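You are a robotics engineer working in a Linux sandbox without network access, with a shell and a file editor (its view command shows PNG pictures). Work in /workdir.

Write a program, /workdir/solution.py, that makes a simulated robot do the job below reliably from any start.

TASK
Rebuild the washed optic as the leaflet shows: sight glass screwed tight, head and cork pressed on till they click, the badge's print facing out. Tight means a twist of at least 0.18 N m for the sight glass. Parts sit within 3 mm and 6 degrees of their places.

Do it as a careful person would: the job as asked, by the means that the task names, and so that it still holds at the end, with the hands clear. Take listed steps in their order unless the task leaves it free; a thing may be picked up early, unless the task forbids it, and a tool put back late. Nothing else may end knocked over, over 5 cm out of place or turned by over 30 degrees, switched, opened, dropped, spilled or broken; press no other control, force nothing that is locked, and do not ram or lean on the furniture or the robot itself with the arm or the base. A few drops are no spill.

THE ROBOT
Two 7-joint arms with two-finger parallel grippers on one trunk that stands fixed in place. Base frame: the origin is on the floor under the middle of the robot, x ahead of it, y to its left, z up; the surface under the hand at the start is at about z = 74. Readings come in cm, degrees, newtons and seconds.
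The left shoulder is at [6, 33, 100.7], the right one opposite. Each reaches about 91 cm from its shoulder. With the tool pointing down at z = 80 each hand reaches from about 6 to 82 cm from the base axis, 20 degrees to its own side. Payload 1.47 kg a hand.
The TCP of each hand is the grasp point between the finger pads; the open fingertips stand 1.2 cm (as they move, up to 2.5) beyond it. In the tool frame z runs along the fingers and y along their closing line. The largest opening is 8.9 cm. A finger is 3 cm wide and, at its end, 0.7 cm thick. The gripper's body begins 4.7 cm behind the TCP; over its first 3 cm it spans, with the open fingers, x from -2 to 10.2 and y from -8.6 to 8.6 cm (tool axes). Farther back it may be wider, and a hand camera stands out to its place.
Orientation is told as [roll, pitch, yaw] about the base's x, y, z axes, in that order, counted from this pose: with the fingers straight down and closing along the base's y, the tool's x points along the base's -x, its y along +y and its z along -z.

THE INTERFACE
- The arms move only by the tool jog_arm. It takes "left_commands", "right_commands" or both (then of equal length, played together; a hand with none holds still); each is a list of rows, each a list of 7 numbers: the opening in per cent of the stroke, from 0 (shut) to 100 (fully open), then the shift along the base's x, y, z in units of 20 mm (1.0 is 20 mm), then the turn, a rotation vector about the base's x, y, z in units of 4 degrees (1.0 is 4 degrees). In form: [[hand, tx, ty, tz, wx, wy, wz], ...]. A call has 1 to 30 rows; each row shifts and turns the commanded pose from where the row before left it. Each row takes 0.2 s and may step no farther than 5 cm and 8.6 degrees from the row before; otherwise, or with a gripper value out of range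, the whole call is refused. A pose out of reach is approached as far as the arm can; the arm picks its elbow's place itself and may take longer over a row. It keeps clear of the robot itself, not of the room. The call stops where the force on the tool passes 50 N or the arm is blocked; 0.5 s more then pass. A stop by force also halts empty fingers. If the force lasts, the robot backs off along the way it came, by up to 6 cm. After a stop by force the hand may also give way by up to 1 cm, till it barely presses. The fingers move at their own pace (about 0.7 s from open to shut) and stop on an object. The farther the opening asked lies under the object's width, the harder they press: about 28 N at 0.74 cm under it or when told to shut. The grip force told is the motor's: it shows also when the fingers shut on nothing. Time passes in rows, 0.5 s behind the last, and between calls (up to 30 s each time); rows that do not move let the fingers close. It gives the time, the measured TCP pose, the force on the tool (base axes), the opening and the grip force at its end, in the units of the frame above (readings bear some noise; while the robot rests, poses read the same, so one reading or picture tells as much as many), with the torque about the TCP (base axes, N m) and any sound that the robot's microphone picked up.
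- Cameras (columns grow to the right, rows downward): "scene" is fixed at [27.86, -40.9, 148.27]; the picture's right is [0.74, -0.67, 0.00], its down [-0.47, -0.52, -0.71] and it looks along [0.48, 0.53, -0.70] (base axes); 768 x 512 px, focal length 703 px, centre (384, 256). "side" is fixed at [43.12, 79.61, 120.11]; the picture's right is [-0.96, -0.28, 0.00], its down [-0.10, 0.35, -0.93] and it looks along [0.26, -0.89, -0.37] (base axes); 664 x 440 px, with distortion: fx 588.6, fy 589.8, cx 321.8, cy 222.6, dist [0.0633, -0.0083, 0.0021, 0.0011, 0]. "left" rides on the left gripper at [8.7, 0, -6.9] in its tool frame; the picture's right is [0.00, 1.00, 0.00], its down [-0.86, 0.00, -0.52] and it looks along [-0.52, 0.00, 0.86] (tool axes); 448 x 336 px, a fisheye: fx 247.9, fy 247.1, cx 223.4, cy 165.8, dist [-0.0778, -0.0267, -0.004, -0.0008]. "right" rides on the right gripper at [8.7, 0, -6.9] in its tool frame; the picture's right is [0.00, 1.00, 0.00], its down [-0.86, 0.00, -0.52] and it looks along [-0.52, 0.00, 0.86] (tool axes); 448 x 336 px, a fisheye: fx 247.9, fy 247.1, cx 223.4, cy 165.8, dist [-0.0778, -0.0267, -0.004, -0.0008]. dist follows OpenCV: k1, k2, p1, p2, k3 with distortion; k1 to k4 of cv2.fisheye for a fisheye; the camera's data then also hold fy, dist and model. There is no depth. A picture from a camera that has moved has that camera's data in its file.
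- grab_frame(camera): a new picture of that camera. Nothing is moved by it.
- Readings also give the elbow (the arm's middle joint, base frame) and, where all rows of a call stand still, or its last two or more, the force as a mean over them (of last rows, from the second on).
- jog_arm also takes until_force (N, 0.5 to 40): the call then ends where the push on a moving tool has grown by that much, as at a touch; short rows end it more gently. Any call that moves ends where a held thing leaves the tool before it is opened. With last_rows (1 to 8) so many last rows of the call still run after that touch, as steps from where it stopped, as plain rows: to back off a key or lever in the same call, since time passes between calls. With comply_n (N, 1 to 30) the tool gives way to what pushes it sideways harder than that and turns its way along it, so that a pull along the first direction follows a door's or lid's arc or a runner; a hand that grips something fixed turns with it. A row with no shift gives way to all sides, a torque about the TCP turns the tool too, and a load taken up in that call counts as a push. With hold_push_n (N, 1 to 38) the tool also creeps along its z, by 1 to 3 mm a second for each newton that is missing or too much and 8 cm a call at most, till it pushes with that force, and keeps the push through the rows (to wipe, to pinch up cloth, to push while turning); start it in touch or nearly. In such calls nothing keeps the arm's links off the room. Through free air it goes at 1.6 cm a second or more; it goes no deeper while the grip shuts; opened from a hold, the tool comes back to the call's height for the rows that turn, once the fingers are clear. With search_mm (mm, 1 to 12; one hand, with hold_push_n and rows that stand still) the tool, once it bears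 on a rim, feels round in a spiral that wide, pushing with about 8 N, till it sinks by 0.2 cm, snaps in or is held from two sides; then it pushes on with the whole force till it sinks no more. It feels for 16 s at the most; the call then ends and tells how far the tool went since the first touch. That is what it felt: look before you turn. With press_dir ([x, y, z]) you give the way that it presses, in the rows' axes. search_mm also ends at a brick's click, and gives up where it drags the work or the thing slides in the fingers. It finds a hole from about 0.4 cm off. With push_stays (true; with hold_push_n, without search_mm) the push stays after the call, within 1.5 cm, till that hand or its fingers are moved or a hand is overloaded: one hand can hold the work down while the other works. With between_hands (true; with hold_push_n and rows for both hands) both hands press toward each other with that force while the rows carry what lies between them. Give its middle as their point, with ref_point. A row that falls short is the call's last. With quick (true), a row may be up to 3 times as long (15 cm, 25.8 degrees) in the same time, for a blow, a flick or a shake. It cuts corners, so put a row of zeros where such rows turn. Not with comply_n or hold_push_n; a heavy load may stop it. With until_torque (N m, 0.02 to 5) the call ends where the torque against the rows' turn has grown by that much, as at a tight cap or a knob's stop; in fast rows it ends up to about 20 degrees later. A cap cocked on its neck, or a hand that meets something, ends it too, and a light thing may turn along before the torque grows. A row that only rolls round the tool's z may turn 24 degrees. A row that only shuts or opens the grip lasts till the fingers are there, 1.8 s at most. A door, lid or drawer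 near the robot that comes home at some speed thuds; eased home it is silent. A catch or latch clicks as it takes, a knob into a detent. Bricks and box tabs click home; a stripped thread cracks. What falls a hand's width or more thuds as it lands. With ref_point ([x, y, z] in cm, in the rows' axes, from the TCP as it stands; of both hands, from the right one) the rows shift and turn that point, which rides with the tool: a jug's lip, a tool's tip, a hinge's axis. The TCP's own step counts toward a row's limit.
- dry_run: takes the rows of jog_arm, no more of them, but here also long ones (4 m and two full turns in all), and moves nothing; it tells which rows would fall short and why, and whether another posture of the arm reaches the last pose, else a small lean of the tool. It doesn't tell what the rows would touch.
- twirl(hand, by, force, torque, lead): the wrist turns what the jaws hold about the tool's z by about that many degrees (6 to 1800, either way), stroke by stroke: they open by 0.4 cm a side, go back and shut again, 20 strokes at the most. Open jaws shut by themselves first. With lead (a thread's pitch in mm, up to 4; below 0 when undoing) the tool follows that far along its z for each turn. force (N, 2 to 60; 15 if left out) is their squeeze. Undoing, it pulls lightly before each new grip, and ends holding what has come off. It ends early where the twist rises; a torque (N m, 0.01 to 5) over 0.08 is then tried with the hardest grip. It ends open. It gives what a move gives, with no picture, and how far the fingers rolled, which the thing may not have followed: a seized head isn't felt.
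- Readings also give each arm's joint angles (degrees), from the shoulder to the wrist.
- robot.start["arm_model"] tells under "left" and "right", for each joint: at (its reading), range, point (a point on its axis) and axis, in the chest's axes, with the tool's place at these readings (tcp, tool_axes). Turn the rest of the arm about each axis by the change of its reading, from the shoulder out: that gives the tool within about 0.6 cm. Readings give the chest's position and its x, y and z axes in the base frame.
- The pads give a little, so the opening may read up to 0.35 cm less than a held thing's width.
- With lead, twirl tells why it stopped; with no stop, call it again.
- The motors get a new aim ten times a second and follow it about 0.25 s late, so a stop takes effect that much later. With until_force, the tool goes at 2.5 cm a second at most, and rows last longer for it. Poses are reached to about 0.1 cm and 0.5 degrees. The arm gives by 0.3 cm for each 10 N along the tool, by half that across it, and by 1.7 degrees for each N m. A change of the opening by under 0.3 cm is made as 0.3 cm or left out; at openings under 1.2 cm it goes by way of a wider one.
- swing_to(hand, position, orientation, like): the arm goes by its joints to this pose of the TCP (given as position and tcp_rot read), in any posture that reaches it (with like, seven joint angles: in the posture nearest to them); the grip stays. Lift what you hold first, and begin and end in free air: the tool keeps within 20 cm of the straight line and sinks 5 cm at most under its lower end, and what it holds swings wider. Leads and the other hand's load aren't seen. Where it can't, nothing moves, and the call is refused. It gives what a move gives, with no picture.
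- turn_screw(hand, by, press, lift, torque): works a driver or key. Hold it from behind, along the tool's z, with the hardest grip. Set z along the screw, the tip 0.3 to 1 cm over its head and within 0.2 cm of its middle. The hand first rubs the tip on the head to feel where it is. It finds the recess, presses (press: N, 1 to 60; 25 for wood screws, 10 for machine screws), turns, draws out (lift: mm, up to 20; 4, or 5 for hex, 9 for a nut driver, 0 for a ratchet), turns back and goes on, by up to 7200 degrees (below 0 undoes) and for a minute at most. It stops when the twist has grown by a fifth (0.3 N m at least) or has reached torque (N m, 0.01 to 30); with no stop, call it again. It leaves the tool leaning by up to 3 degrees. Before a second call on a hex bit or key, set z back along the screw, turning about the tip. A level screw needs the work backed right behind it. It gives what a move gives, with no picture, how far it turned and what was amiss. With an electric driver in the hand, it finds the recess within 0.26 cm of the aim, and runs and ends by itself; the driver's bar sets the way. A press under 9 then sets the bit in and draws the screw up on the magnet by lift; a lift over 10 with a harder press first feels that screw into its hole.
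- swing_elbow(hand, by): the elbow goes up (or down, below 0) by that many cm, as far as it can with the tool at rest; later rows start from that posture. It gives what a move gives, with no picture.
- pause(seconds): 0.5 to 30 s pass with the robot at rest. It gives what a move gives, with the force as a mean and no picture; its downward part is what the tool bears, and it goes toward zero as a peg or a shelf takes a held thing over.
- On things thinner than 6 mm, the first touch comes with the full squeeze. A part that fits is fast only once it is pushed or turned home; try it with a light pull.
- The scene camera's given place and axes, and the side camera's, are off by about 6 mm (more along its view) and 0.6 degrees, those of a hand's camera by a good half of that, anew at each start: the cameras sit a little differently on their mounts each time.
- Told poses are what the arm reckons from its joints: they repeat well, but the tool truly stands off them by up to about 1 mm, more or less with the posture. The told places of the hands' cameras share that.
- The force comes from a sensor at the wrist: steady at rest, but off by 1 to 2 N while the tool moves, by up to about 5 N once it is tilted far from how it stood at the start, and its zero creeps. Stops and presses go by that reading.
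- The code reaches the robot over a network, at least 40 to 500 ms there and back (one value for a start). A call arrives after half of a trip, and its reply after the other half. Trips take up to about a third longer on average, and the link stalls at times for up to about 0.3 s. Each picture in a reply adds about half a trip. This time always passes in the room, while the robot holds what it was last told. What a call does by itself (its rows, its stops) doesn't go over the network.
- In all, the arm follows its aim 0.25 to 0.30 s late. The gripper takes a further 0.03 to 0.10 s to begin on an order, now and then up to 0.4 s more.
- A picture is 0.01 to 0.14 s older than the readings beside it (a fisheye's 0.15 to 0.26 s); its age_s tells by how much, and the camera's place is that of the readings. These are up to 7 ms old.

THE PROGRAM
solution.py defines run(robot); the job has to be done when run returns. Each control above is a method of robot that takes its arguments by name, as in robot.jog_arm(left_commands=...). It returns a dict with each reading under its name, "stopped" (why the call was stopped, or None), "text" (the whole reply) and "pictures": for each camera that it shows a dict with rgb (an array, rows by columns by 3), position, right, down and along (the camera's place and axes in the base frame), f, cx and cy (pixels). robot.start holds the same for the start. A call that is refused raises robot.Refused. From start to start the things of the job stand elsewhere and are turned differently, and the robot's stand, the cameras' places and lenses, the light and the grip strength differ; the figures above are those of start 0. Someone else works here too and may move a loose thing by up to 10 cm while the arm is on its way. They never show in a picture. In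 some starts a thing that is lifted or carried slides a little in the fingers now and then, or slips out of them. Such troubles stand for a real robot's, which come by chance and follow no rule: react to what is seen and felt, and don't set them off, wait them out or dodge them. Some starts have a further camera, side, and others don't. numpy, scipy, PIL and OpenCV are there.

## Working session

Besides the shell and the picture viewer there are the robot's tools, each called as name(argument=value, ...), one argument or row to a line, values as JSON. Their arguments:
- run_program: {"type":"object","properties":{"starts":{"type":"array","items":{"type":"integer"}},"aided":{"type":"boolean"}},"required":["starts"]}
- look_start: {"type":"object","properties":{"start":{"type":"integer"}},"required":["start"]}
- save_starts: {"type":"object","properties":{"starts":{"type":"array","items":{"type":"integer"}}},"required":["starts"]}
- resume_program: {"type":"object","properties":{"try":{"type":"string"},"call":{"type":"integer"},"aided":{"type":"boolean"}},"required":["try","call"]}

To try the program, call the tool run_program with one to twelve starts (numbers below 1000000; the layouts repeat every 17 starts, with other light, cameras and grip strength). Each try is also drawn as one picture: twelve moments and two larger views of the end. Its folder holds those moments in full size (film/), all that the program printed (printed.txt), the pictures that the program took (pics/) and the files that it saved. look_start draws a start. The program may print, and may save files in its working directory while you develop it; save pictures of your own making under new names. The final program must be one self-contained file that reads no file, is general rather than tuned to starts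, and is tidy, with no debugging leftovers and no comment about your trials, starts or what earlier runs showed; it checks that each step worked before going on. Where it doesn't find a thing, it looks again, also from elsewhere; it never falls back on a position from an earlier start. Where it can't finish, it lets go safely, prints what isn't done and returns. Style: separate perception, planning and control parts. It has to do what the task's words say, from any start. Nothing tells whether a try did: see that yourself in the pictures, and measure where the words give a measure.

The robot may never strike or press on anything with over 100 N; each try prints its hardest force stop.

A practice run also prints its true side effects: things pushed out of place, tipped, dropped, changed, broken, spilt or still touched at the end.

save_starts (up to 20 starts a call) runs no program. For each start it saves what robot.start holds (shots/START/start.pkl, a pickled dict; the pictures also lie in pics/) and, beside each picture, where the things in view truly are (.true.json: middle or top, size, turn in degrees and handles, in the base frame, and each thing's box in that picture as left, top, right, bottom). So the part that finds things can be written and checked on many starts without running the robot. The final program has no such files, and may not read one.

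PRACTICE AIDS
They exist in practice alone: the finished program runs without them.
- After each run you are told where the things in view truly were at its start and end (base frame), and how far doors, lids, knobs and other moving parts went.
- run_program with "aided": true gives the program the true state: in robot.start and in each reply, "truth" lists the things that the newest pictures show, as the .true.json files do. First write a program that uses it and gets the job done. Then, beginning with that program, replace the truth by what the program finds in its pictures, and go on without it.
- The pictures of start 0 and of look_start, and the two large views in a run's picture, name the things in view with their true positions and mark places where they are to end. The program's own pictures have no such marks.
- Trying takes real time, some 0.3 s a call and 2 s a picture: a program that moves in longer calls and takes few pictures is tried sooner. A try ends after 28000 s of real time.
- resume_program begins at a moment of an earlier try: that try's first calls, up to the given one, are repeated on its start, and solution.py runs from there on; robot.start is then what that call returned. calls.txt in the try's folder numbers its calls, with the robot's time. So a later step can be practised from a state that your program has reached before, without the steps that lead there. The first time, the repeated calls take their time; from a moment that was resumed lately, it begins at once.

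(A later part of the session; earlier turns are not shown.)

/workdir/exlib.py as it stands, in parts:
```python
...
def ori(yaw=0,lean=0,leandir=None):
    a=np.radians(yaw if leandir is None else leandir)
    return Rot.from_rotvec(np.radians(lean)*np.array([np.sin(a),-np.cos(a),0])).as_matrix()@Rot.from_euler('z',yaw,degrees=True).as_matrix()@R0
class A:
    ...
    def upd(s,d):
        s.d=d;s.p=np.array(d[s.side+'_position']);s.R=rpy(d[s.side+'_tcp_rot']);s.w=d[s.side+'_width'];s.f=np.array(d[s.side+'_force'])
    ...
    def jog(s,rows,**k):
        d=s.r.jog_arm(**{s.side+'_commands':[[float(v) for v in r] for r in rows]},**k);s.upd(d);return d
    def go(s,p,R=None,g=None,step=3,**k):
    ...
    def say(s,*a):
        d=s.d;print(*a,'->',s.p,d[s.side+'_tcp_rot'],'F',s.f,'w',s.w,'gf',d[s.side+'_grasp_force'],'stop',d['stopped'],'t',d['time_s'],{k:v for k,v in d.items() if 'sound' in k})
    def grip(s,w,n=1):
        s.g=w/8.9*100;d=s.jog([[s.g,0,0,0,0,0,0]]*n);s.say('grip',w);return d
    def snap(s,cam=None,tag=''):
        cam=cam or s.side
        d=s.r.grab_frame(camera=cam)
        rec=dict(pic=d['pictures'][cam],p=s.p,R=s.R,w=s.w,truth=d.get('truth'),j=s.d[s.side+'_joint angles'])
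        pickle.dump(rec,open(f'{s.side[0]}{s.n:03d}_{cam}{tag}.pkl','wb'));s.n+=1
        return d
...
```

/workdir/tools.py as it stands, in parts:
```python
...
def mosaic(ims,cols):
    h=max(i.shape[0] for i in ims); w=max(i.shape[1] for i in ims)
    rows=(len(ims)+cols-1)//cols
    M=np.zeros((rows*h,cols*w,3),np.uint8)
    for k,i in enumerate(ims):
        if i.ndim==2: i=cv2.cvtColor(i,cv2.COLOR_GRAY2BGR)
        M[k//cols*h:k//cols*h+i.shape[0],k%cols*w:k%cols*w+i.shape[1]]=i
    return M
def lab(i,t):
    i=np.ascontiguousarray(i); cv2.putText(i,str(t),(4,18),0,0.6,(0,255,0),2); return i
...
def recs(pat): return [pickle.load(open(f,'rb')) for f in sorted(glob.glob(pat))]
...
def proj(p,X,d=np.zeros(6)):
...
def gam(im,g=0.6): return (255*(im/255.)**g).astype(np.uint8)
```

View /workdir/v/a.png

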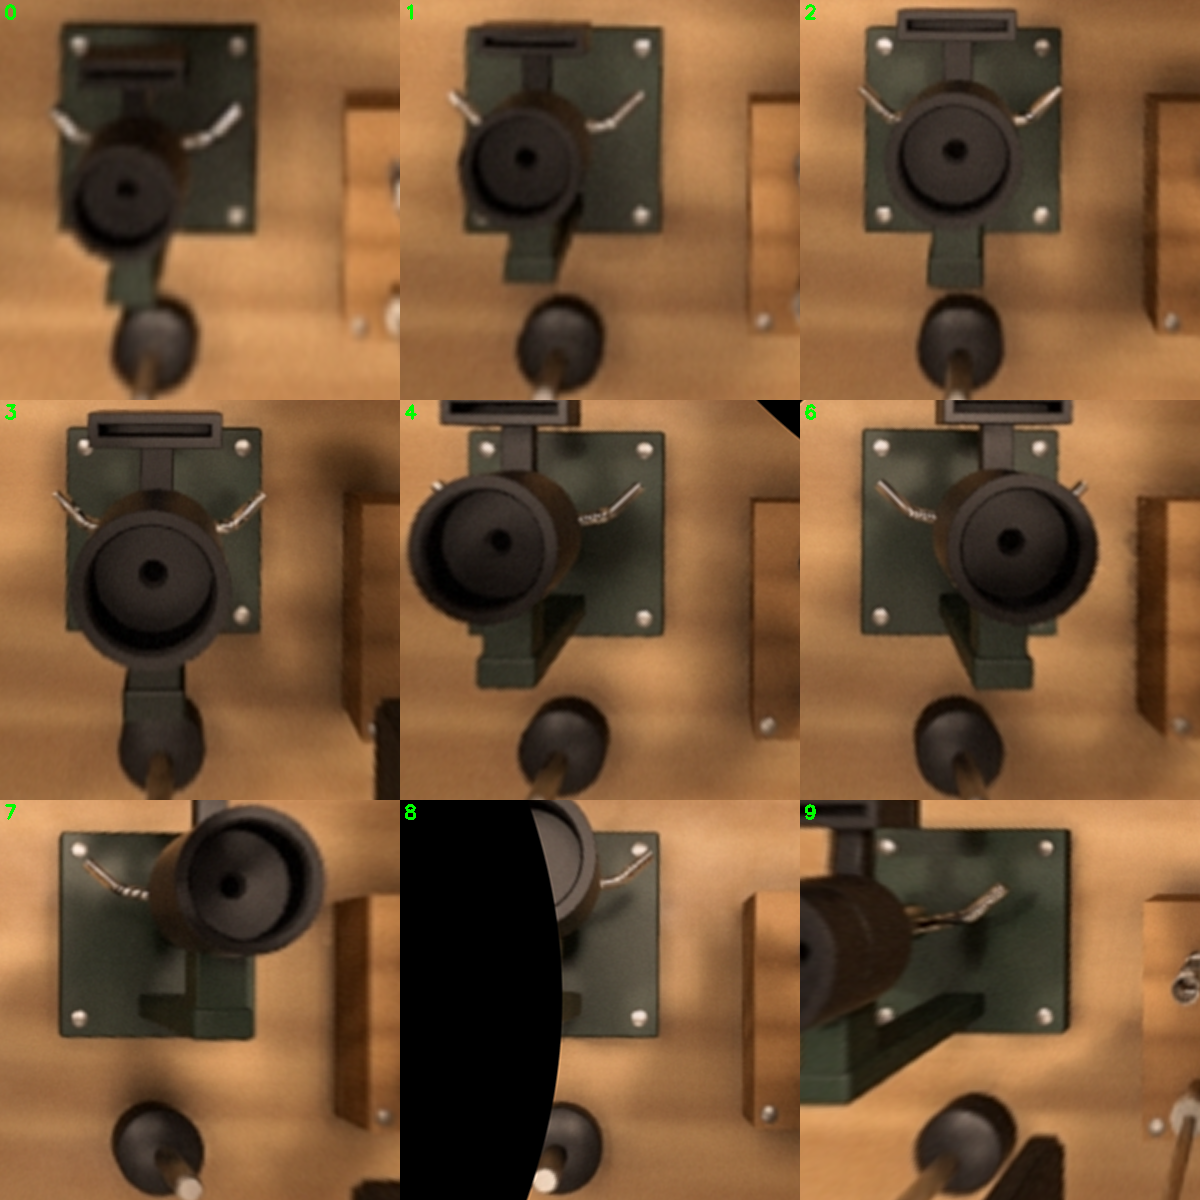

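```bash
cd /workdir; cat > geo.py <<'E'
import numpy as np, cv2
from scipy.optimize import least_squares
from scipy.spatial.transform import Rotation as Rot
from scipy.ndimage import map_coordinates, gaussian_filter1d
from tools import *
np.set_printoptions(precision=3,suppress=True,linewidth=160)
# solids: ('box',lo,hi) ('cyl',cx,cy,r,z0,z1)
def hidden(P,c,solids):
    D=c-P; L=np.linalg.norm(D,axis=1); D=D/L[:,None]; out=np.zeros(len(P),bool)
    for s in solids:
        if s[0]=='box':
            with np.errstate(divide='ignore',invalid='ignore'):
                a=(np.array(s[1])-P)/D;b=(np.array(s[2])-P)/D
            t0=np.minimum(a,b).max(1);t1=np.maximum(a,b).min(1)
        else:
            _,cx,cy,r,z0,z1=s;q=P[:,:2]-[cx,cy];A=(D[:,:2]**2).sum(1);B=(q*D[:,:2]).sum(1);C=(q*q).sum(1)-r*r
            disc=B*B-A*C;sq=np.sqrt(np.maximum(disc,0));a=(z0-P[:,2])/D[:,2];b=(z1-P[:,2])/D[:,2]
            t0=np.maximum((-B-sq)/A,np.minimum(a,b));t1=np.minimum((-B+sq)/A,np.maximum(a,b))
        out|=(t1>np.maximum(t0,0)+0.05)
    return out
def circle(cx,cy,r,z,n):
    a=np.arange(n)*2*np.pi/n;N=np.stack([np.cos(a),np.sin(a),0*a],1)
    return np.array([cx,cy,z])+r*N,N
def rect(x0,x1,y0,y1,z,nx,ny,m=0.1):
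    P=[];N=[]
    for x,s in((x0,-1),(x1,1)):
        for t in np.linspace(m,1-m,ny):P.append([x,y0+t*(y1-y0),z]);N.append([s,0,0])
    for y,s in((y0,-1),(y1,1)):
        for t in np.linspace(m,1-m,nx):P.append([x0+t*(x1-x0),y,z]);N.append([0,s,0])
    return np.array(P),np.array(N,float)
def search(g,uv,n,pol,L):
    t=np.arange(-L-1,L+1.01,0.5)
    tg=np.stack([-n[:,1],n[:,0]],1)
    prof=0
    for o in(-1,0,1):
        xy=uv[:,None]+t[None,:,None]*n[:,None]+o*tg[:,None]
        prof=prof+map_coordinates(g,[xy[...,1],xy[...,0]],order=1,mode='nearest')/3
    d=gaussian_filter1d(prof,1.4,axis=1,order=1,mode='nearest')*2
    d=np.where(pol[:,None]==0,np.abs(d),d*pol[:,None])
    pk=(d[:,1:-1]>=d[:,:-2])&(d[:,1:-1]>d[:,2:])
    sc=np.where(pk,np.sqrt(np.maximum(d[:,1:-1],0))*np.exp(-0.5*(t[1:-1]/(0.7*L))**2),-1)
    k=sc.argmax(1)+1;i=np.arange(len(uv));a,b,c=d[i,k-1],d[i,k],d[i,k+1]
    off=t[k]+0.25*(a-c)/np.minimum(a-2*b+c,-1e-6)
    return off,np.where(sc.max(1)>0,b,0)
E
cat > fit1.py <<'E'
from geo import *
import sys
rs=recs('runs/002_start0/l0*.pkl')
views=[rs[i]['pic'] for i in [0,1,2,3,4,5,6,7,8,9,10,11,12,14]]
D=dict(X=61.4,Y=8.05,Z=74.,yaw=0.,px0=-4.0,px1=6.2,py=4.8,ph=0.6,ro=2.36,ri=1.9,top=8.,floor=7.,bot=5.6,hole=.4,sx0=-4.9,sx1=-3.8,sy=2.2,sz=7.0,ix0=-4.55,ix1=-4.15,iy=1.9,bias=0.,
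 c0=0.,c1=0.,c2=0.,c3=0.,c4=0.,c5=0.)
def model(D):
    d=type('o',(),D);E=[]
    E.append(('plate',*rect(d.px0,d.px1,-d.py,d.py,d.ph,20,20),1,'far'))
    E.append(('plateb',*rect(d.px0,d.px1,-d.py,d.py,0,20,20),1,'near'))
    E.append(('ro',*circle(0,0,d.ro,d.top,60),0,'far'))
    E.append(('ri',*circle(0,0,d.ri,d.top,60),1,'far'))
    E.append(('floor',*circle(0,0,d.ri,d.floor,60),-1,'far'))
    E.append(('hole',*circle(0,0,d.hole,d.floor,12),1,'all'))
    E.append(('slot',*rect(d.sx0,d.sx1,-d.sy,d.sy,d.sz,3,12,.2),0,'far'))
    E.append(('slit',*rect(d.ix0,d.ix1,-d.iy,d.iy,d.sz,1,12,.3),1,'all'))
    S=[('cyl',0,0,d.ro,d.bot,d.top),('box',[d.sx0,-d.sy,d.sz-1.5],[d.sx1,d.sy,d.sz]),('box',[2,-.9,0],[5.6,.9,7.2]),('box',[-4,-.6,5.6],[-2,.6,6.6])]
    return E,S
def world(D,P): return P@Rot.from_euler('z',D['yaw'],degrees=True).as_matrix().T+[D['X'],D['Y'],D['Z']]
def cam(D): return np.array([D['c%d'%i] for i in range(6)])*[1,1,1,.01,.01,.01]
def fit(D,views,free,Ls,world=world,model=model):
  for L in Ls:
    E,S=model(D);P=np.vstack([e[1] for e in E]);N=np.vstack([e[2] for e in E]);pol=np.concatenate([[e[3]]*len(e[1]) for e in E]);mode=np.concatenate([[e[4]]*len(e[1]) for e in E]);nm=np.concatenate([[e[0]]*len(e[1]) for e in E])
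    obs=[]
    for v in views:
        g=v['rgb'].astype(float)@[.5,.4,.1]
        c=(np.array(v['position'])-[D['X'],D['Y'],D['Z']])@Rot.from_euler('z',D['yaw'],degrees=True).as_matrix()
        dv=(c-P)/np.linalg.norm(c-P,axis=1)[:,None];f=(dv*N).sum(1)
        ok=np.where(mode=='far',f<-.02,np.where(mode=='near',f>.02,True))
        inner=np.isin(nm,['ri','floor','hole','slit'])
        ok&=~np.isin(nm,['ri','floor'])|(f<-.25)
        ok&=inner|~hidden(P+N*.25,c,S)
        uv=proj(v,world(D,P),cam(D));T=np.cross(N,[0,0,1.]);t=proj(v,world(D,P+.01*T),cam(D))-uv;o=proj(v,world(D,P+.01*N),cam(D))-uv
        n=np.stack([t[:,1],-t[:,0]],1);n/=np.linalg.norm(n,axis=1)[:,None];n*=np.sign((n*o).sum(1))[:,None]
        ok&=(np.hypot(uv[:,0]-224,uv[:,1]-168)<205)&(uv[:,1]>6)&(uv[:,1]<200)
        off,st=search(g,uv,n,pol,L);ok&=st>2.0
        obs.append((ok,(uv+off[:,None]*n)[ok],n[ok],np.minimum(st[ok]/8,1)))
    def res(x,raw=False):
        d=dict(D,**dict(zip(free,x)));Pw=world(d,np.vstack([e[1] for e in model(d)[0]]))
        r=[(((proj(v,Pw[ok],cam(d))-q)*n).sum(1)+d['bias']*pol[ok])*(1 if raw else w) for v,(ok,q,n,w) in zip(views,obs)]
        return r if raw else np.concatenate(r+[(x-[D[k] for k in free])*.05])
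    s=least_squares(res,[D[k] for k in free],loss='cauchy',f_scale=max(.3,L/6));D=dict(D,**dict(zip(free,s.x)))
  r=res(s.x,True);print('med',np.array([np.median(np.abs(a)) for a in r]))
  return D,obs
if __name__=='__main__':
  D,obs=fit(D,views,['X','Y','yaw','c0','c1','c2','c3','c4','c5'],[8,6,4])
  D,obs=fit(D,views,[k for k in D if k not in('Z','bot')],[5,4,3,3,2,2])
  print({k:round(float(v),3) for k,v in D.items()})
  D,obs=fit(D,views,[k for k in D if k not in('bot',)],[2,2])
  print({k:round(float(v),3) for k,v in D.items()})
  ims=[]
  for v,o in list(zip(views,obs))[1:7]:
    im=gam(cv2.resize(v['rgb'][:,:,::-1],None,fx=3,fy=3,interpolation=cv2.INTER_CUBIC));Pw=world(D,np.vstack([e[1] for e in model(D)[0]]))
    for u in proj(v,Pw[o[0]],cam(D)):cv2.circle(im,tuple(np.round(u*3+1).astype(int)),1,(0,255,0),-1)
    ims.append(im[:650,350:1050])
  cv2.imwrite('v/a.png',mosaic(ims,2))
E
time python fit1.py
```

```text
med [0.663 0.666 0.36  0.853 0.4   0.517 0.689 0.367 3.121 3.    1.429 2.641 2.179 0.93 ]
med [0.422 0.427 0.455 0.611 0.201 0.235 0.205 0.177 0.256 0.336 0.617 0.202 0.722 1.114]
{'X': 61.501, 'Y': 8.057, 'Z': 74.0, 'yaw': 0.066, 'px0': -3.994, 'px1': 6.539, 'py': 5.001, 'ph': 0.588, 'ro': 2.389, 'ri': 1.863, 'top': 8.438, 'floor': 7.491, 'bot': 5.6, 'hole': 0.466, 'sx0': -5.218, 'sx1': -4.131, 'sy': 2.264, 'sz': 7.096, 'ix0': -4.864, 'ix1': -4.386, 'iy': 1.898, 'bias': -0.202, 'c0': -0.208, 'c1': 0.247, 'c2': -0.274, 'c3': 0.066, 'c4': 0.758, 'c5': -0.372}
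med [0.442 0.382 0.428 0.595 0.179 0.266 0.226 0.19  0.278 0.243 0.102 0.576 0.459 1.158]
{'X': 61.499, 'Y': 8.055, 'Z': 74.262, 'yaw': 0.085, 'px0': -3.988, 'px1': 6.545, 'py': 5.004, 'ph': 0.412, 'ro': 2.397, 'ri': 1.868, 'top': 8.279, 'floor': 7.353, 'bot': 5.6, 'hole': 0.454, 'sx0': -5.211, 'sx1': -4.126, 'sy': 2.263, 'sz': 6.962, 'ix0': -4.849, 'ix1': -4.388, 'iy': 1.894, 'bias': -0.091, 'c0': -0.216, 'c1': 0.314, 'c2': -0.377, 'c3': 0.063, 'c4': 0.799, 'c5': -0.449}
real	0m2.608s
user	0m4.659s
sys	0m0.140s
```

View /workdir/v/a.png

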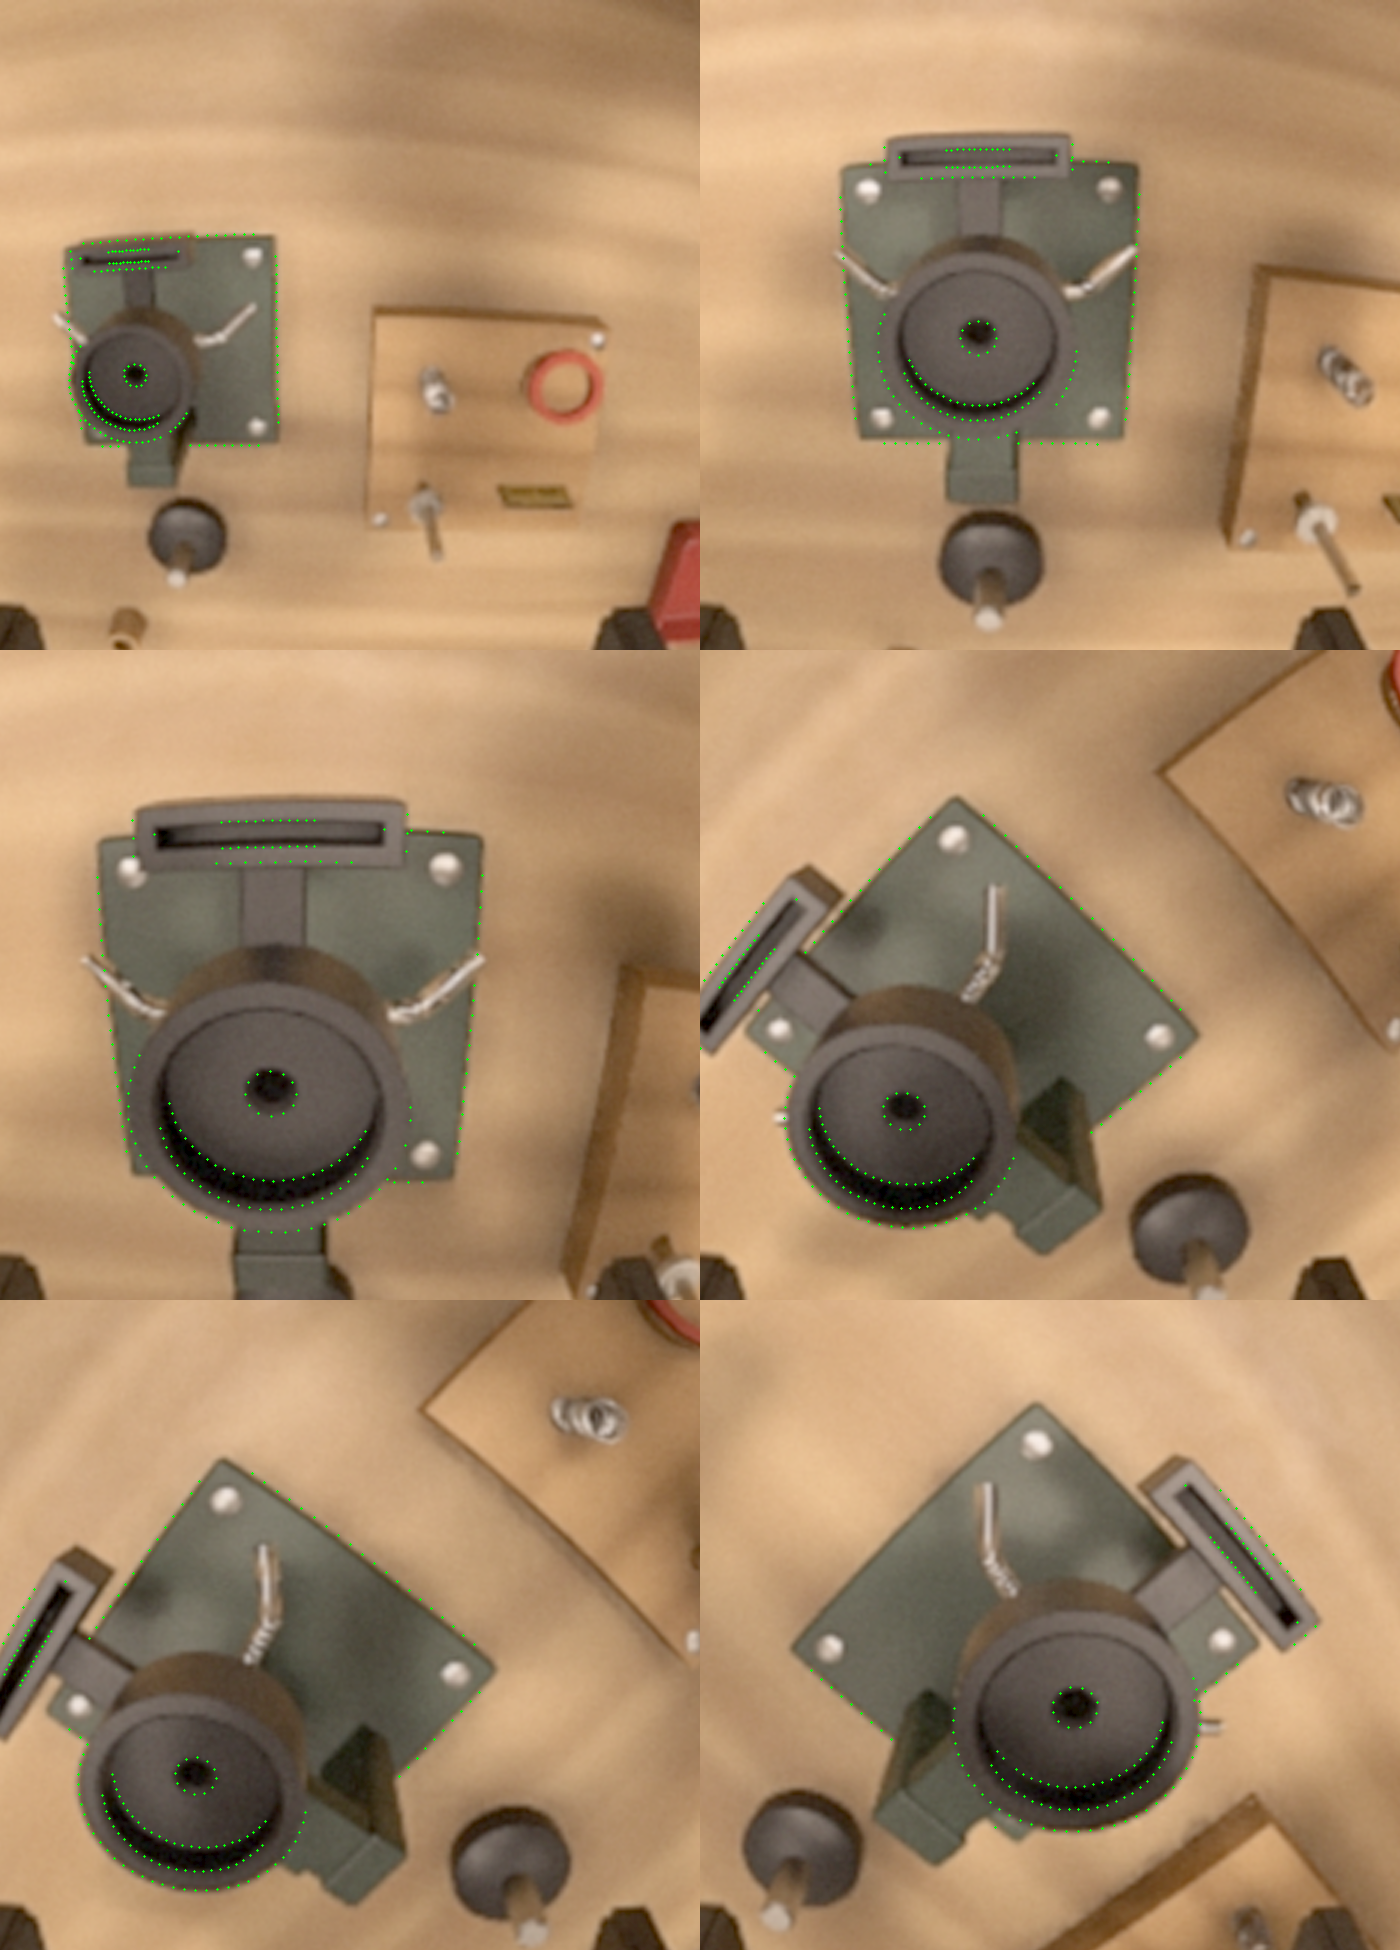

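```bash
cd /workdir; cat > ex.py <<'E'
def run(robot):
    L=A(robot,'left')
    L.go([58,15,92],ori(0))
    for i in range(3):
        L.jog([[100,0,0,0,0,0,0]]);L.say('still')
    for i in range(3):
        d=robot.pause(seconds=0.5);L.upd(d);L.say('pause')
    for i in range(6):
        L.jog([[100,.025,0,0,0,0,0]]);L.say('+.05x')
    for i in range(4):
        L.jog([[100,0,.5,0,0,0,0]]);L.say('+1y')
    for i in range(4):
        L.jog([[100,0,-.5,0,0,0,0]]);L.say('-1y')
    for i in range(4):
        L.jog([[100,0,0,-.5,0,0,0]]);L.say('-1z')
    for i in range(3):
        L.jog([[100,0,0,0,0,.05,0]]);L.say('.2deg')
    for i in range(4):
        L.go([58,15,88],ori(0))
    L.go([52,15,82],ori(0));L.snap()
    for w in (6,4,3,2,1,0):
        L.grip(w);L.snap()
    L.go([52,15,78.5],ori(0))
    d=L.go([52,15,74],step=.15,until_force=3);print(d['text'])
    d=robot.pause(seconds=0.5);L.upd(d);L.say('pause')
    L.go([52,15,88]);L.go([61.5,10.1,88]);L.go([61.5,10.1,85.5])
    L.go([61.5,10.1,82],step=.15,until_force=3);L.snap();L.snap('side')
    L.go([61.5,10.1,87]);L.go([61.5,8,87])
    L.go([61.5,8,82],step=.2,until_force=3);L.snap()
    L.go([61.5,8,87]);L.go([56.9,8,87]);L.go([56.9,8,84]);
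    L.go([56.9,8,81],step=.15,until_force=3);L.snap()
    L.go([56.9,8,88]);L.go([52,15,88]);L.grip(4);L.go([52,15,78])
    L.go([52,15,74],step=.15,until_force=3)
    L.go([52,15,78]);L.grip(8.9);
    L.go([52,15,74],step=.15,until_force=3)
    L.go([52,15,90])
E
cat exlib.py ex.py > solution.py
```

```text
(no output)
```

run_program(
  starts=[0],
)

```text
start 0: the program ran to its end; ended at 79 s after 73 calls; force stops 0; side effects: none; picture: runs/003_start0/film.png
truly, at the start (base frame, cm): sealing ring middle [63.5, 26.2, 77.2], turned 91.0 degrees; valve spindle middle [69.5, 20.0, 78.3], turned 90.0 degrees; coil spring middle [63.7, 20.0, 77.7], turned 90.0 degrees; measure badge middle [69.5, 25.6, 76.2], turned -90.0 degrees; sight glass middle [65.2, -12.3, 76.1], turned -94.0 degrees; optic head middle [73.6, 8.0, 76.2], turned -17.0 degrees; cork sleeve middle [80.1, 3.7, 75.2], turned 122.0 degrees; thumb nut middle [62.0, 55.0, 91.2], turned -90.0 degrees; tasting glass middle [58.0, -20.5, 77.5], turned 90.0 degrees; top cover middle [62.0, 60.0, 90.5], turned -90.0 degrees
truly, at the end (base frame, cm): sealing ring middle [63.5, 26.2, 77.2], turned 91.0 degrees; valve spindle middle [69.5, 20.0, 78.3], turned 90.0 degrees; coil spring middle [63.7, 20.0, 77.7], turned 90.0 degrees; measure badge middle [69.5, 25.6, 76.2], turned -90.0 degrees; sight glass middle [65.2, -12.3, 76.1], turned -94.0 degrees; optic head middle [73.6, 8.0, 76.2], turned -17.0 degrees; cork sleeve middle [80.1, 3.7, 75.2], turned 122.0 degrees; tasting glass middle [58.0, -20.5, 77.5], turned 90.0 degrees; scrap tray middle [76.5, 41.0, 75.3], turned -90.0 degrees; tasting glass middle [66.8, -20.5, 77.5], turned 90.0 degrees; thumb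 nut middle [62.0, 55.0, 91.2], turned -90.0 degrees; leaflet middle [94.4, 11.4, 87.3], turned -89.0 degrees; tasting glass middle [75.6, -20.5, 77.5], turned 90.0 degrees
t hand): the force on the tool changed by as much as was asked; the commanded pose now lies on the row's line, as far along as the tool got t 50.8 {}
go [61.5 10.1 87. ] -> [61.53 10.14 86.93] [0.0, 0.0, 0.1] F [ 0.1  0.4 -0.5] w 0.0 gf 22.7 stop None t 51.9 {}
go [61.5  8.  87. ] -> [61.41  7.95 87.08] [0.0, 0.0, 0.1] F [ 0.2 -0.1 -0.1] w 0.0 gf 21.7 stop None t 52.9 {}
go [61.5  8.  82. ] -> [61.49  7.93 83.93] [0.0, 0.0, 0.1] F [0.3 0.1 0.5] w 0.0 gf 22.5 stop stopped in row 18 (left hand): the force on the tool changed by as much as was asked; the commanded pose now lies on the row's line, as far along as the tool got t 57.1 {}
go [61.5  8.  87. ] -> [61.47  8.05 87.  ] [0.0, 0.0, 0.1] F [ 0.5  0.7 -0.2] w 0.0 gf 22.3 stop None t 58.4 {}
go [56.9  8.  87. ] -> [56.87  7.99 86.99] [0.1, -0.1, 0.1] F [0.2 0.2 0.4] w 0.0 gf 22.5 stop None t 59.4 {}
go [56.9  8.  84. ] -> [56.89  7.91 83.98] [0.0, 0.1, 0.1] F [-0.2  0.3 -0.1] w 0.0 gf 22.3 stop None t 60.3 {}
go [56.9  8.  81. ] -> [56.92  7.96 83.63] [0.0, 0.0, 0.1] F [ 0.1 -0.2  0.8] w 0.0 gf 23.0 stop stopped in row 5 (left hand): the force on the tool changed by as much as was asked; the commanded pose now lies on the row's line, as far along as the tool got t 61.8 {}
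go [56.9  8.  88. ] -> [56.86  7.99 88.02] [0.0, 0.0, 0.1] F [0.3 0.1 0.2] w 0.0 gf 22.4 stop None t 63.0 {}
go [52 15 88] -> [52.02 15.   87.95] [-0.1, -0.2, 0.0] F [-0.2  0.1  0.2] w 0.0 gf 22.5 stop None t 64.2 {}
grip 4 -> [52.04 15.01 87.95] [0.0, 0.0, 0.1] F [ 0.5 -0.1 -0.3] w 4.0 gf 0.1 stop None t 65.5 {}
go [52 15 78] -> [51.96 14.98 78.01] [-0.1, 0.0, 0.1] F [ 0.1 -0.3  0.1] w 4.0 gf 0.0 stop None t 66.9 {}
go [52 15 74] -> [51.99 15.01 76.42] [0.0, 0.0, 0.1] F [ 0.4 -0.1  0.7] w 4.0 gf 0.6 stop stopped in row 13 (left hand): the force on the tool changed by as much as was asked; the commanded pose now lies on the row's line, as far along as the tool got t 70.1 {}
go [52 15 78] -> [51.94 15.03 77.96] [0.0, -0.1, 0.1] F [ 0.2 -0.1  0.3] w 4.0 gf 0.1 stop None t 70.9 {}
grip 8.9 -> [51.98 15.04 77.97] [0.0, 0.0, 0.1] F [ 0.3 -0.2  0.2] w 8.89 gf 0.1 stop None t 72.2 {}
go [52 15 74] -> [52.   14.97 75.23] [0.0, 0.0, 0.1] F [0.4 0.2 0.9] w 8.89 gf 0.3 stop stopped in row 20 (left hand): the force on the tool changed by as much as was asked; the commanded pose now lies on the row's line, as far along as the tool got t 76.8 {}
go [52 15 90] -> [51.94 15.07 89.99] [-0.1, -0.1, 0.1] F [ 0.2 -0.1  0.1] w 8.89 gf 0.1 stop None t 78.5 {}
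```

```bash
cd /workdir; R=$(ls -d runs/* | tail -1); cat $R/printed.txt; python -c "
from tools import *
rs=recs('$R/l0*.pkl')
cv2.imwrite('v/a.png',mosaic([lab(gam(r['pic']['rgb'][:,:,::-1]),r['w']) for r in rs],3))"
```

```text
go [58 15 92] -> [58.05 14.97 91.98] [0.0, 0.1, 0.1] F [ 0.1  0.1 -0.1] w 8.89 gf 0.0 stop None t 2.8 {}
still -> [58.03 14.95 91.98] [0.0, 0.0, 0.1] F [0.  0.2 0. ] w 8.89 gf 0.1 stop None t 3.6 {}
still -> [58.04 14.96 91.98] [0.0, 0.0, 0.1] F [0.1 0.3 0.1] w 8.89 gf 0.1 stop None t 4.5 {}
still -> [58.04 14.96 91.98] [0.0, 0.0, 0.1] F [-0.1  0.3  0.2] w 8.89 gf 0.1 stop None t 5.4 {}
pause -> [58.04 14.96 91.98] [0.0, 0.0, 0.1] F [-0.2  0.2  0. ] w 8.89 gf 0.0 stop None t 6.5 {}
pause -> [58.04 14.96 91.98] [0.0, 0.0, 0.1] F [ 0.   0.2 -0.1] w 8.89 gf 0.1 stop None t 7.6 {}
pause -> [58.04 14.96 91.98] [0.0, 0.0, 0.1] F [-0.2  0.2  0.1] w 8.89 gf 0.0 stop None t 8.7 {}
+.05x -> [58.04 14.96 91.98] [0.0, 0.0, 0.1] F [0.  0.2 0.1] w 8.89 gf 0.2 stop None t 9.6 {}
+.05x -> [58.2  14.99 92.01] [0.0, 0.0, 0.1] F [ 0.2  0.1 -0.2] w 8.89 gf 0.1 stop None t 10.4 {}
+.05x -> [58.19 14.99 92.01] [0.0, 0.0, 0.1] F [ 0.1  0.1 -0.3] w 8.89 gf 0.0 stop None t 11.3 {}
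+.05x -> [58.19 14.99 92.01] [0.0, 0.0, 0.1] F [ 0.3  0.1 -0.4] w 8.89 gf 0.0 stop None t 12.1 {}
+.05x -> [58.34 14.96 91.98] [0.0, 0.0, 0.1] F [ 0.6  0.2 -0.3] w 8.89 gf 0.0 stop None t 13.0 {}
+.05x -> [58.34 14.97 91.99] [0.0, 0.0, 0.1] F [ 0.4  0.2 -0.3] w 8.89 gf 0.1 stop None t 13.9 {}
+1y -> [58.3  15.95 92.02] [0.0, 0.0, 0.0] F [ 0.2  0.2 -0.1] w 8.89 gf 0.1 stop None t 14.7 {}
+1y -> [58.34 16.95 92.02] [0.0, 0.0, 0.1] F [-0.1  0.1  0. ] w 8.89 gf 0.1 stop None t 15.6 {}
+1y -> [58.29 17.87 92.06] [0.0, -0.1, 0.0] F [0.6 0.3 0.2] w 8.89 gf 0.1 stop None t 16.4 {}
+1y -> [58.32 18.93 92.02] [0.0, 0.0, 0.1] F [ 0.2 -0.2 -0.4] w 8.89 gf 0.0 stop None t 17.3 {}
-1y -> [58.36 17.99 92.03] [0.0, 0.0, 0.1] F [ 0.3  0.2 -0.1] w 8.89 gf 0.2 stop None t 18.1 {}
-1y -> [58.32 17.   92.02] [0.1, 0.0, 0.1] F [0.  0.  0.1] w 8.89 gf 0.1 stop None t 19.0 {}
-1y -> [58.36 15.95 92.04] [0.0, 0.0, 0.1] F [0.7 0.1 0.3] w 8.89 gf 0.0 stop None t 19.8 {}
-1y -> [58.34 14.98 92.01] [0.0, 0.0, 0.1] F [0.4 0.4 0.6] w 8.89 gf 0.1 stop None t 20.6 {}
-1z -> [58.29 14.96 91.03] [0.0, 0.0, 0.0] F [ 0.  -0.1  0.1] w 8.89 gf 0.0 stop None t 21.6 {}
-1z -> [58.29 14.94 89.97] [0.0, 0.1, 0.1] F [0.  0.1 0.1] w 8.89 gf 0.1 stop None t 22.5 {}
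-1z -> [58.38 14.97 89.02] [0.0, 0.0, 0.1] F [0.6 0.  0.2] w 8.89 gf 0.0 stop None t 23.4 {}
-1z -> [58.29 14.93 87.99] [0.0, 0.0, 0.1] F [0.3 0.  0.8] w 8.89 gf 0.1 stop None t 24.2 {}
.2deg -> [58.31 14.94 88.  ] [0.0, 0.0, 0.1] F [0.5 0.  0.7] w 8.89 gf 0.0 stop None t 25.1 {}
.2deg -> [58.31 14.94 88.  ] [0.0, 0.0, 0.1] F [ 0.3 -0.1  0.7] w 8.89 gf 0.1 stop None t 25.9 {}
.2deg -> [58.34 14.95 87.99] [-0.1, 0.7, 0.1] F [-0.1  0.1  0.2] w 8.89 gf 0.0 stop None t 26.8 {}
go [58 15 88] -> [58.01 15.08 87.96] [0.0, 0.0, 0.1] F [0.1 0.5 0.3] w 8.89 gf 0.1 stop None t 27.6 {}
go [58 15 88] -> [58.   14.91 88.07] [0.0, 0.0, 0.1] F [0.7 0.1 0.2] w 8.89 gf 0.1 stop None t 28.5 {}
go [58 15 88] -> [57.99 15.04 87.97] [0.0, 0.0, -0.4] F [ 0.5  0.3 -0.1] w 8.89 gf 0.0 stop None t 29.3 {}
go [58 15 88] -> [57.99 15.04 87.96] [0.0, 0.0, 0.1] F [ 0.2  0.2 -0.1] w 8.89 gf 0.0 stop None t 30.2 {}
go [52 15 82] -> [51.98 14.97 82.09] [0.0, -0.1, 0.1] F [-0.2  0.2  0.3] w 8.89 gf 0.0 stop None t 31.4 {}
grip 6 -> [51.97 14.98 82.09] [0.0, 0.0, 0.1] F [0.  0.1 0.1] w 6.01 gf 0.1 stop None t 32.6 {}
grip 4 -> [51.98 14.98 82.09] [0.0, 0.0, 0.1] F [0.2 0.3 0.3] w 4.0 gf 0.0 stop None t 34.2 {}
grip 3 -> [51.98 14.98 82.09] [0.0, 0.0, 0.1] F [0.3 0.3 0.4] w 2.99 gf 0.0 stop None t 35.4 {}
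grip 2 -> [51.98 14.98 82.09] [0.0, 0.0, 0.1] F [0.2 0.2 0.3] w 2.02 gf 0.0 stop None t 36.6 {}
grip 1 -> [51.98 14.98 82.09] [0.0, 0.0, 0.1] F [0.3 0.  0.3] w 1.01 gf 0.1 stop None t 37.8 {}
grip 0 -> [51.98 14.98 82.09] [0.0, 0.0, 0.1] F [0.2 0.  0.3] w 0.0 gf 22.7 stop None t 39.0 {}
go [52.  15.  78.5] -> [52.05 14.99 78.48] [0.0, 0.0, 0.1] F [0.2 0.  0.1] w 0.0 gf 22.5 stop None t 40.2 {}
go [52 15 74] -> [52.04 14.97 76.46] [0.0, 0.0, 0.1] F [ 0.  -0.1  0.4] w 0.0 gf 22.1 stop stopped in row 16 (left hand): the force on the tool changed by as much as was asked; the commanded pose now lies on the row's line, as far along as the tool got t 43.9 {}
time_s: 43.9
left_position: [52.04, 14.97, 76.46]
left_tcp_rot: [0.0, 0.0, 0.1]
left_force: [0.0, -0.1, 0.4]
left_wrist_torque: [0.02, -0.02, 0.01]
left_width: 0.0
left_grasp_force: 22.1
left_joint angles: [145.0, -43.6, -120.3, 119.3, -52.2, 48.9, -123.5]
left_elbow: [26.7, 42.0, 120.11]
right_position: [37.39, -11.69, 112.22]
right_tcp_rot: [0.0, 0.0, 0.1]
right_force: [-0.1, 0.1, -0.2]
right_wrist_torque: [-0.01, 0.0, 0.0]
right_width: 8.89
right_grasp_force: 0.0
right_joint angles: [54.9, -19.1, -16.5, 109.8, -5.3, 88.6, -140.7]
right_elbow: [4.4, -37.81, 130.01]
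left joints allow a turn about the tool's z of: [60.0, -320.0]
chest position: [-0.01, -0.01, 100.71]
chest axes: [[1.0, 0.0, 0.0], [0.0, 1.0, 0.0], [0.0, 0.0, 1.0]]
stopped in row 16 (left hand): the force on the tool changed by as much as was asked; the commanded pose now lies on the row's line, as far along as the tool got
pause -> [52.03 14.98 76.46] [0.0, 0.0, 0.1] F [-0.1 -0.3  0.2] w 0.0 gf 22.6 stop None t 45.0 {}
go [52 15 88] -> [52.02 15.01 87.97] [0.0, 0.0, 0.1] F [ 0.4  0.2 -0.6] w 0.0 gf 22.0 stop None t 46.5 {}
go [61.5 10.1 88. ] -> [61.46 10.06 88.03] [0.0, 0.2, 0.1] F [0.4 0.2 0. ] w 0.0 gf 22.6 stop None t 47.9 {}
go [61.5 10.1 85.5] -> [61.44 10.04 85.51] [-0.1, 0.0, 0.1] F [ 0.1 -0.5  0.2] w 0.0 gf 22.4 stop None t 48.8 {}
go [61.5 10.1 82. ] -> [61.51 10.13 84.93] [0.0, 0.0, 0.1] F [-0.5  0.1  0.3] w 0.0 gf 22.9 stop stopped in row 7 (left hand): the force on the tool changed by as much as was asked; the commanded pose now lies on the row's line, as far along as the tool got t 50.8 {}
go [61.5 10.1 87. ] -> [61.53 10.14 86.93] [0.0, 0.0, 0.1] F [ 0.1  0.4 -0.5] w 0.0 gf 22.7 stop None t 51.9 {}
go [61.5  8.  87. ] -> [61.41  7.95 87.08] [0.0, 0.0, 0.1] F [ 0.2 -0.1 -0.1] w 0.0 gf 21.7 stop None t 52.9 {}
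go [61.5  8.  82. ] -> [61.49  7.93 83.93] [0.0, 0.0, 0.1] F [0.3 0.1 0.5] w 0.0 gf 22.5 stop stopped in row 18 (left hand): the force on the tool changed by as much as was asked; the commanded pose now lies on the row's line, as far along as the tool got t 57.1 {}
go [61.5  8.  87. ] -> [61.47  8.05 87.  ] [0.0, 0.0, 0.1] F [ 0.5  0.7 -0.2] w 0.0 gf 22.3 stop None t 58.4 {}
go [56.9  8.  87. ] -> [56.87  7.99 86.99] [0.1, -0.1, 0.1] F [0.2 0.2 0.4] w 0.0 gf 22.5 stop None t 59.4 {}
go [56.9  8.  84. ] -> [56.89  7.91 83.98] [0.0, 0.1, 0.1] F [-0.2  0.3 -0.1] w 0.0 gf 22.3 stop None t 60.3 {}
go [56.9  8.  81. ] -> [56.92  7.96 83.63] [0.0, 0.0, 0.1] F [ 0.1 -0.2  0.8] w 0.0 gf 23.0 stop stopped in row 5 (left hand): the force on the tool changed by as much as was asked; the commanded pose now lies on the row's line, as far along as the tool got t 61.8 {}
go [56.9  8.  88. ] -> [56.86  7.99 88.02] [0.0, 0.0, 0.1] F [0.3 0.1 0.2] w 0.0 gf 22.4 stop None t 63.0 {}
go [52 15 88] -> [52.02 15.   87.95] [-0.1, -0.2, 0.0] F [-0.2  0.1  0.2] w 0.0 gf 22.5 stop None t 64.2 {}
grip 4 -> [52.04 15.01 87.95] [0.0, 0.0, 0.1] F [ 0.5 -0.1 -0.3] w 4.0 gf 0.1 stop None t 65.5 {}
go [52 15 78] -> [51.96 14.98 78.01] [-0.1, 0.0, 0.1] F [ 0.1 -0.3  0.1] w 4.0 gf 0.0 stop None t 66.9 {}
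go [52 15 74] -> [51.99 15.01 76.42] [0.0, 0.0, 0.1] F [ 0.4 -0.1  0.7] w 4.0 gf 0.6 stop stopped in row 13 (left hand): the force on the tool changed by as much as was asked; the commanded pose now lies on the row's line, as far along as the tool got t 70.1 {}
go [52 15 78] -> [51.94 15.03 77.96] [0.0, -0.1, 0.1] F [ 0.2 -0.1  0.3] w 4.0 gf 0.1 stop None t 70.9 {}
grip 8.9 -> [51.98 15.04 77.97] [0.0, 0.0, 0.1] F [ 0.3 -0.2  0.2] w 8.89 gf 0.1 stop None t 72.2 {}
go [52 15 74] -> [52.   14.97 75.23] [0.0, 0.0, 0.1] F [0.4 0.2 0.9] w 8.89 gf 0.3 stop stopped in row 20 (left hand): the force on the tool changed by as much as was asked; the commanded pose now lies on the row's line, as far along as the tool got t 76.8 {}
go [52 15 90] -> [51.94 15.07 89.99] [-0.1, -0.1, 0.1] F [ 0.2 -0.1  0.1] w 8.89 gf 0.1 stop None t 78.5 {}
```

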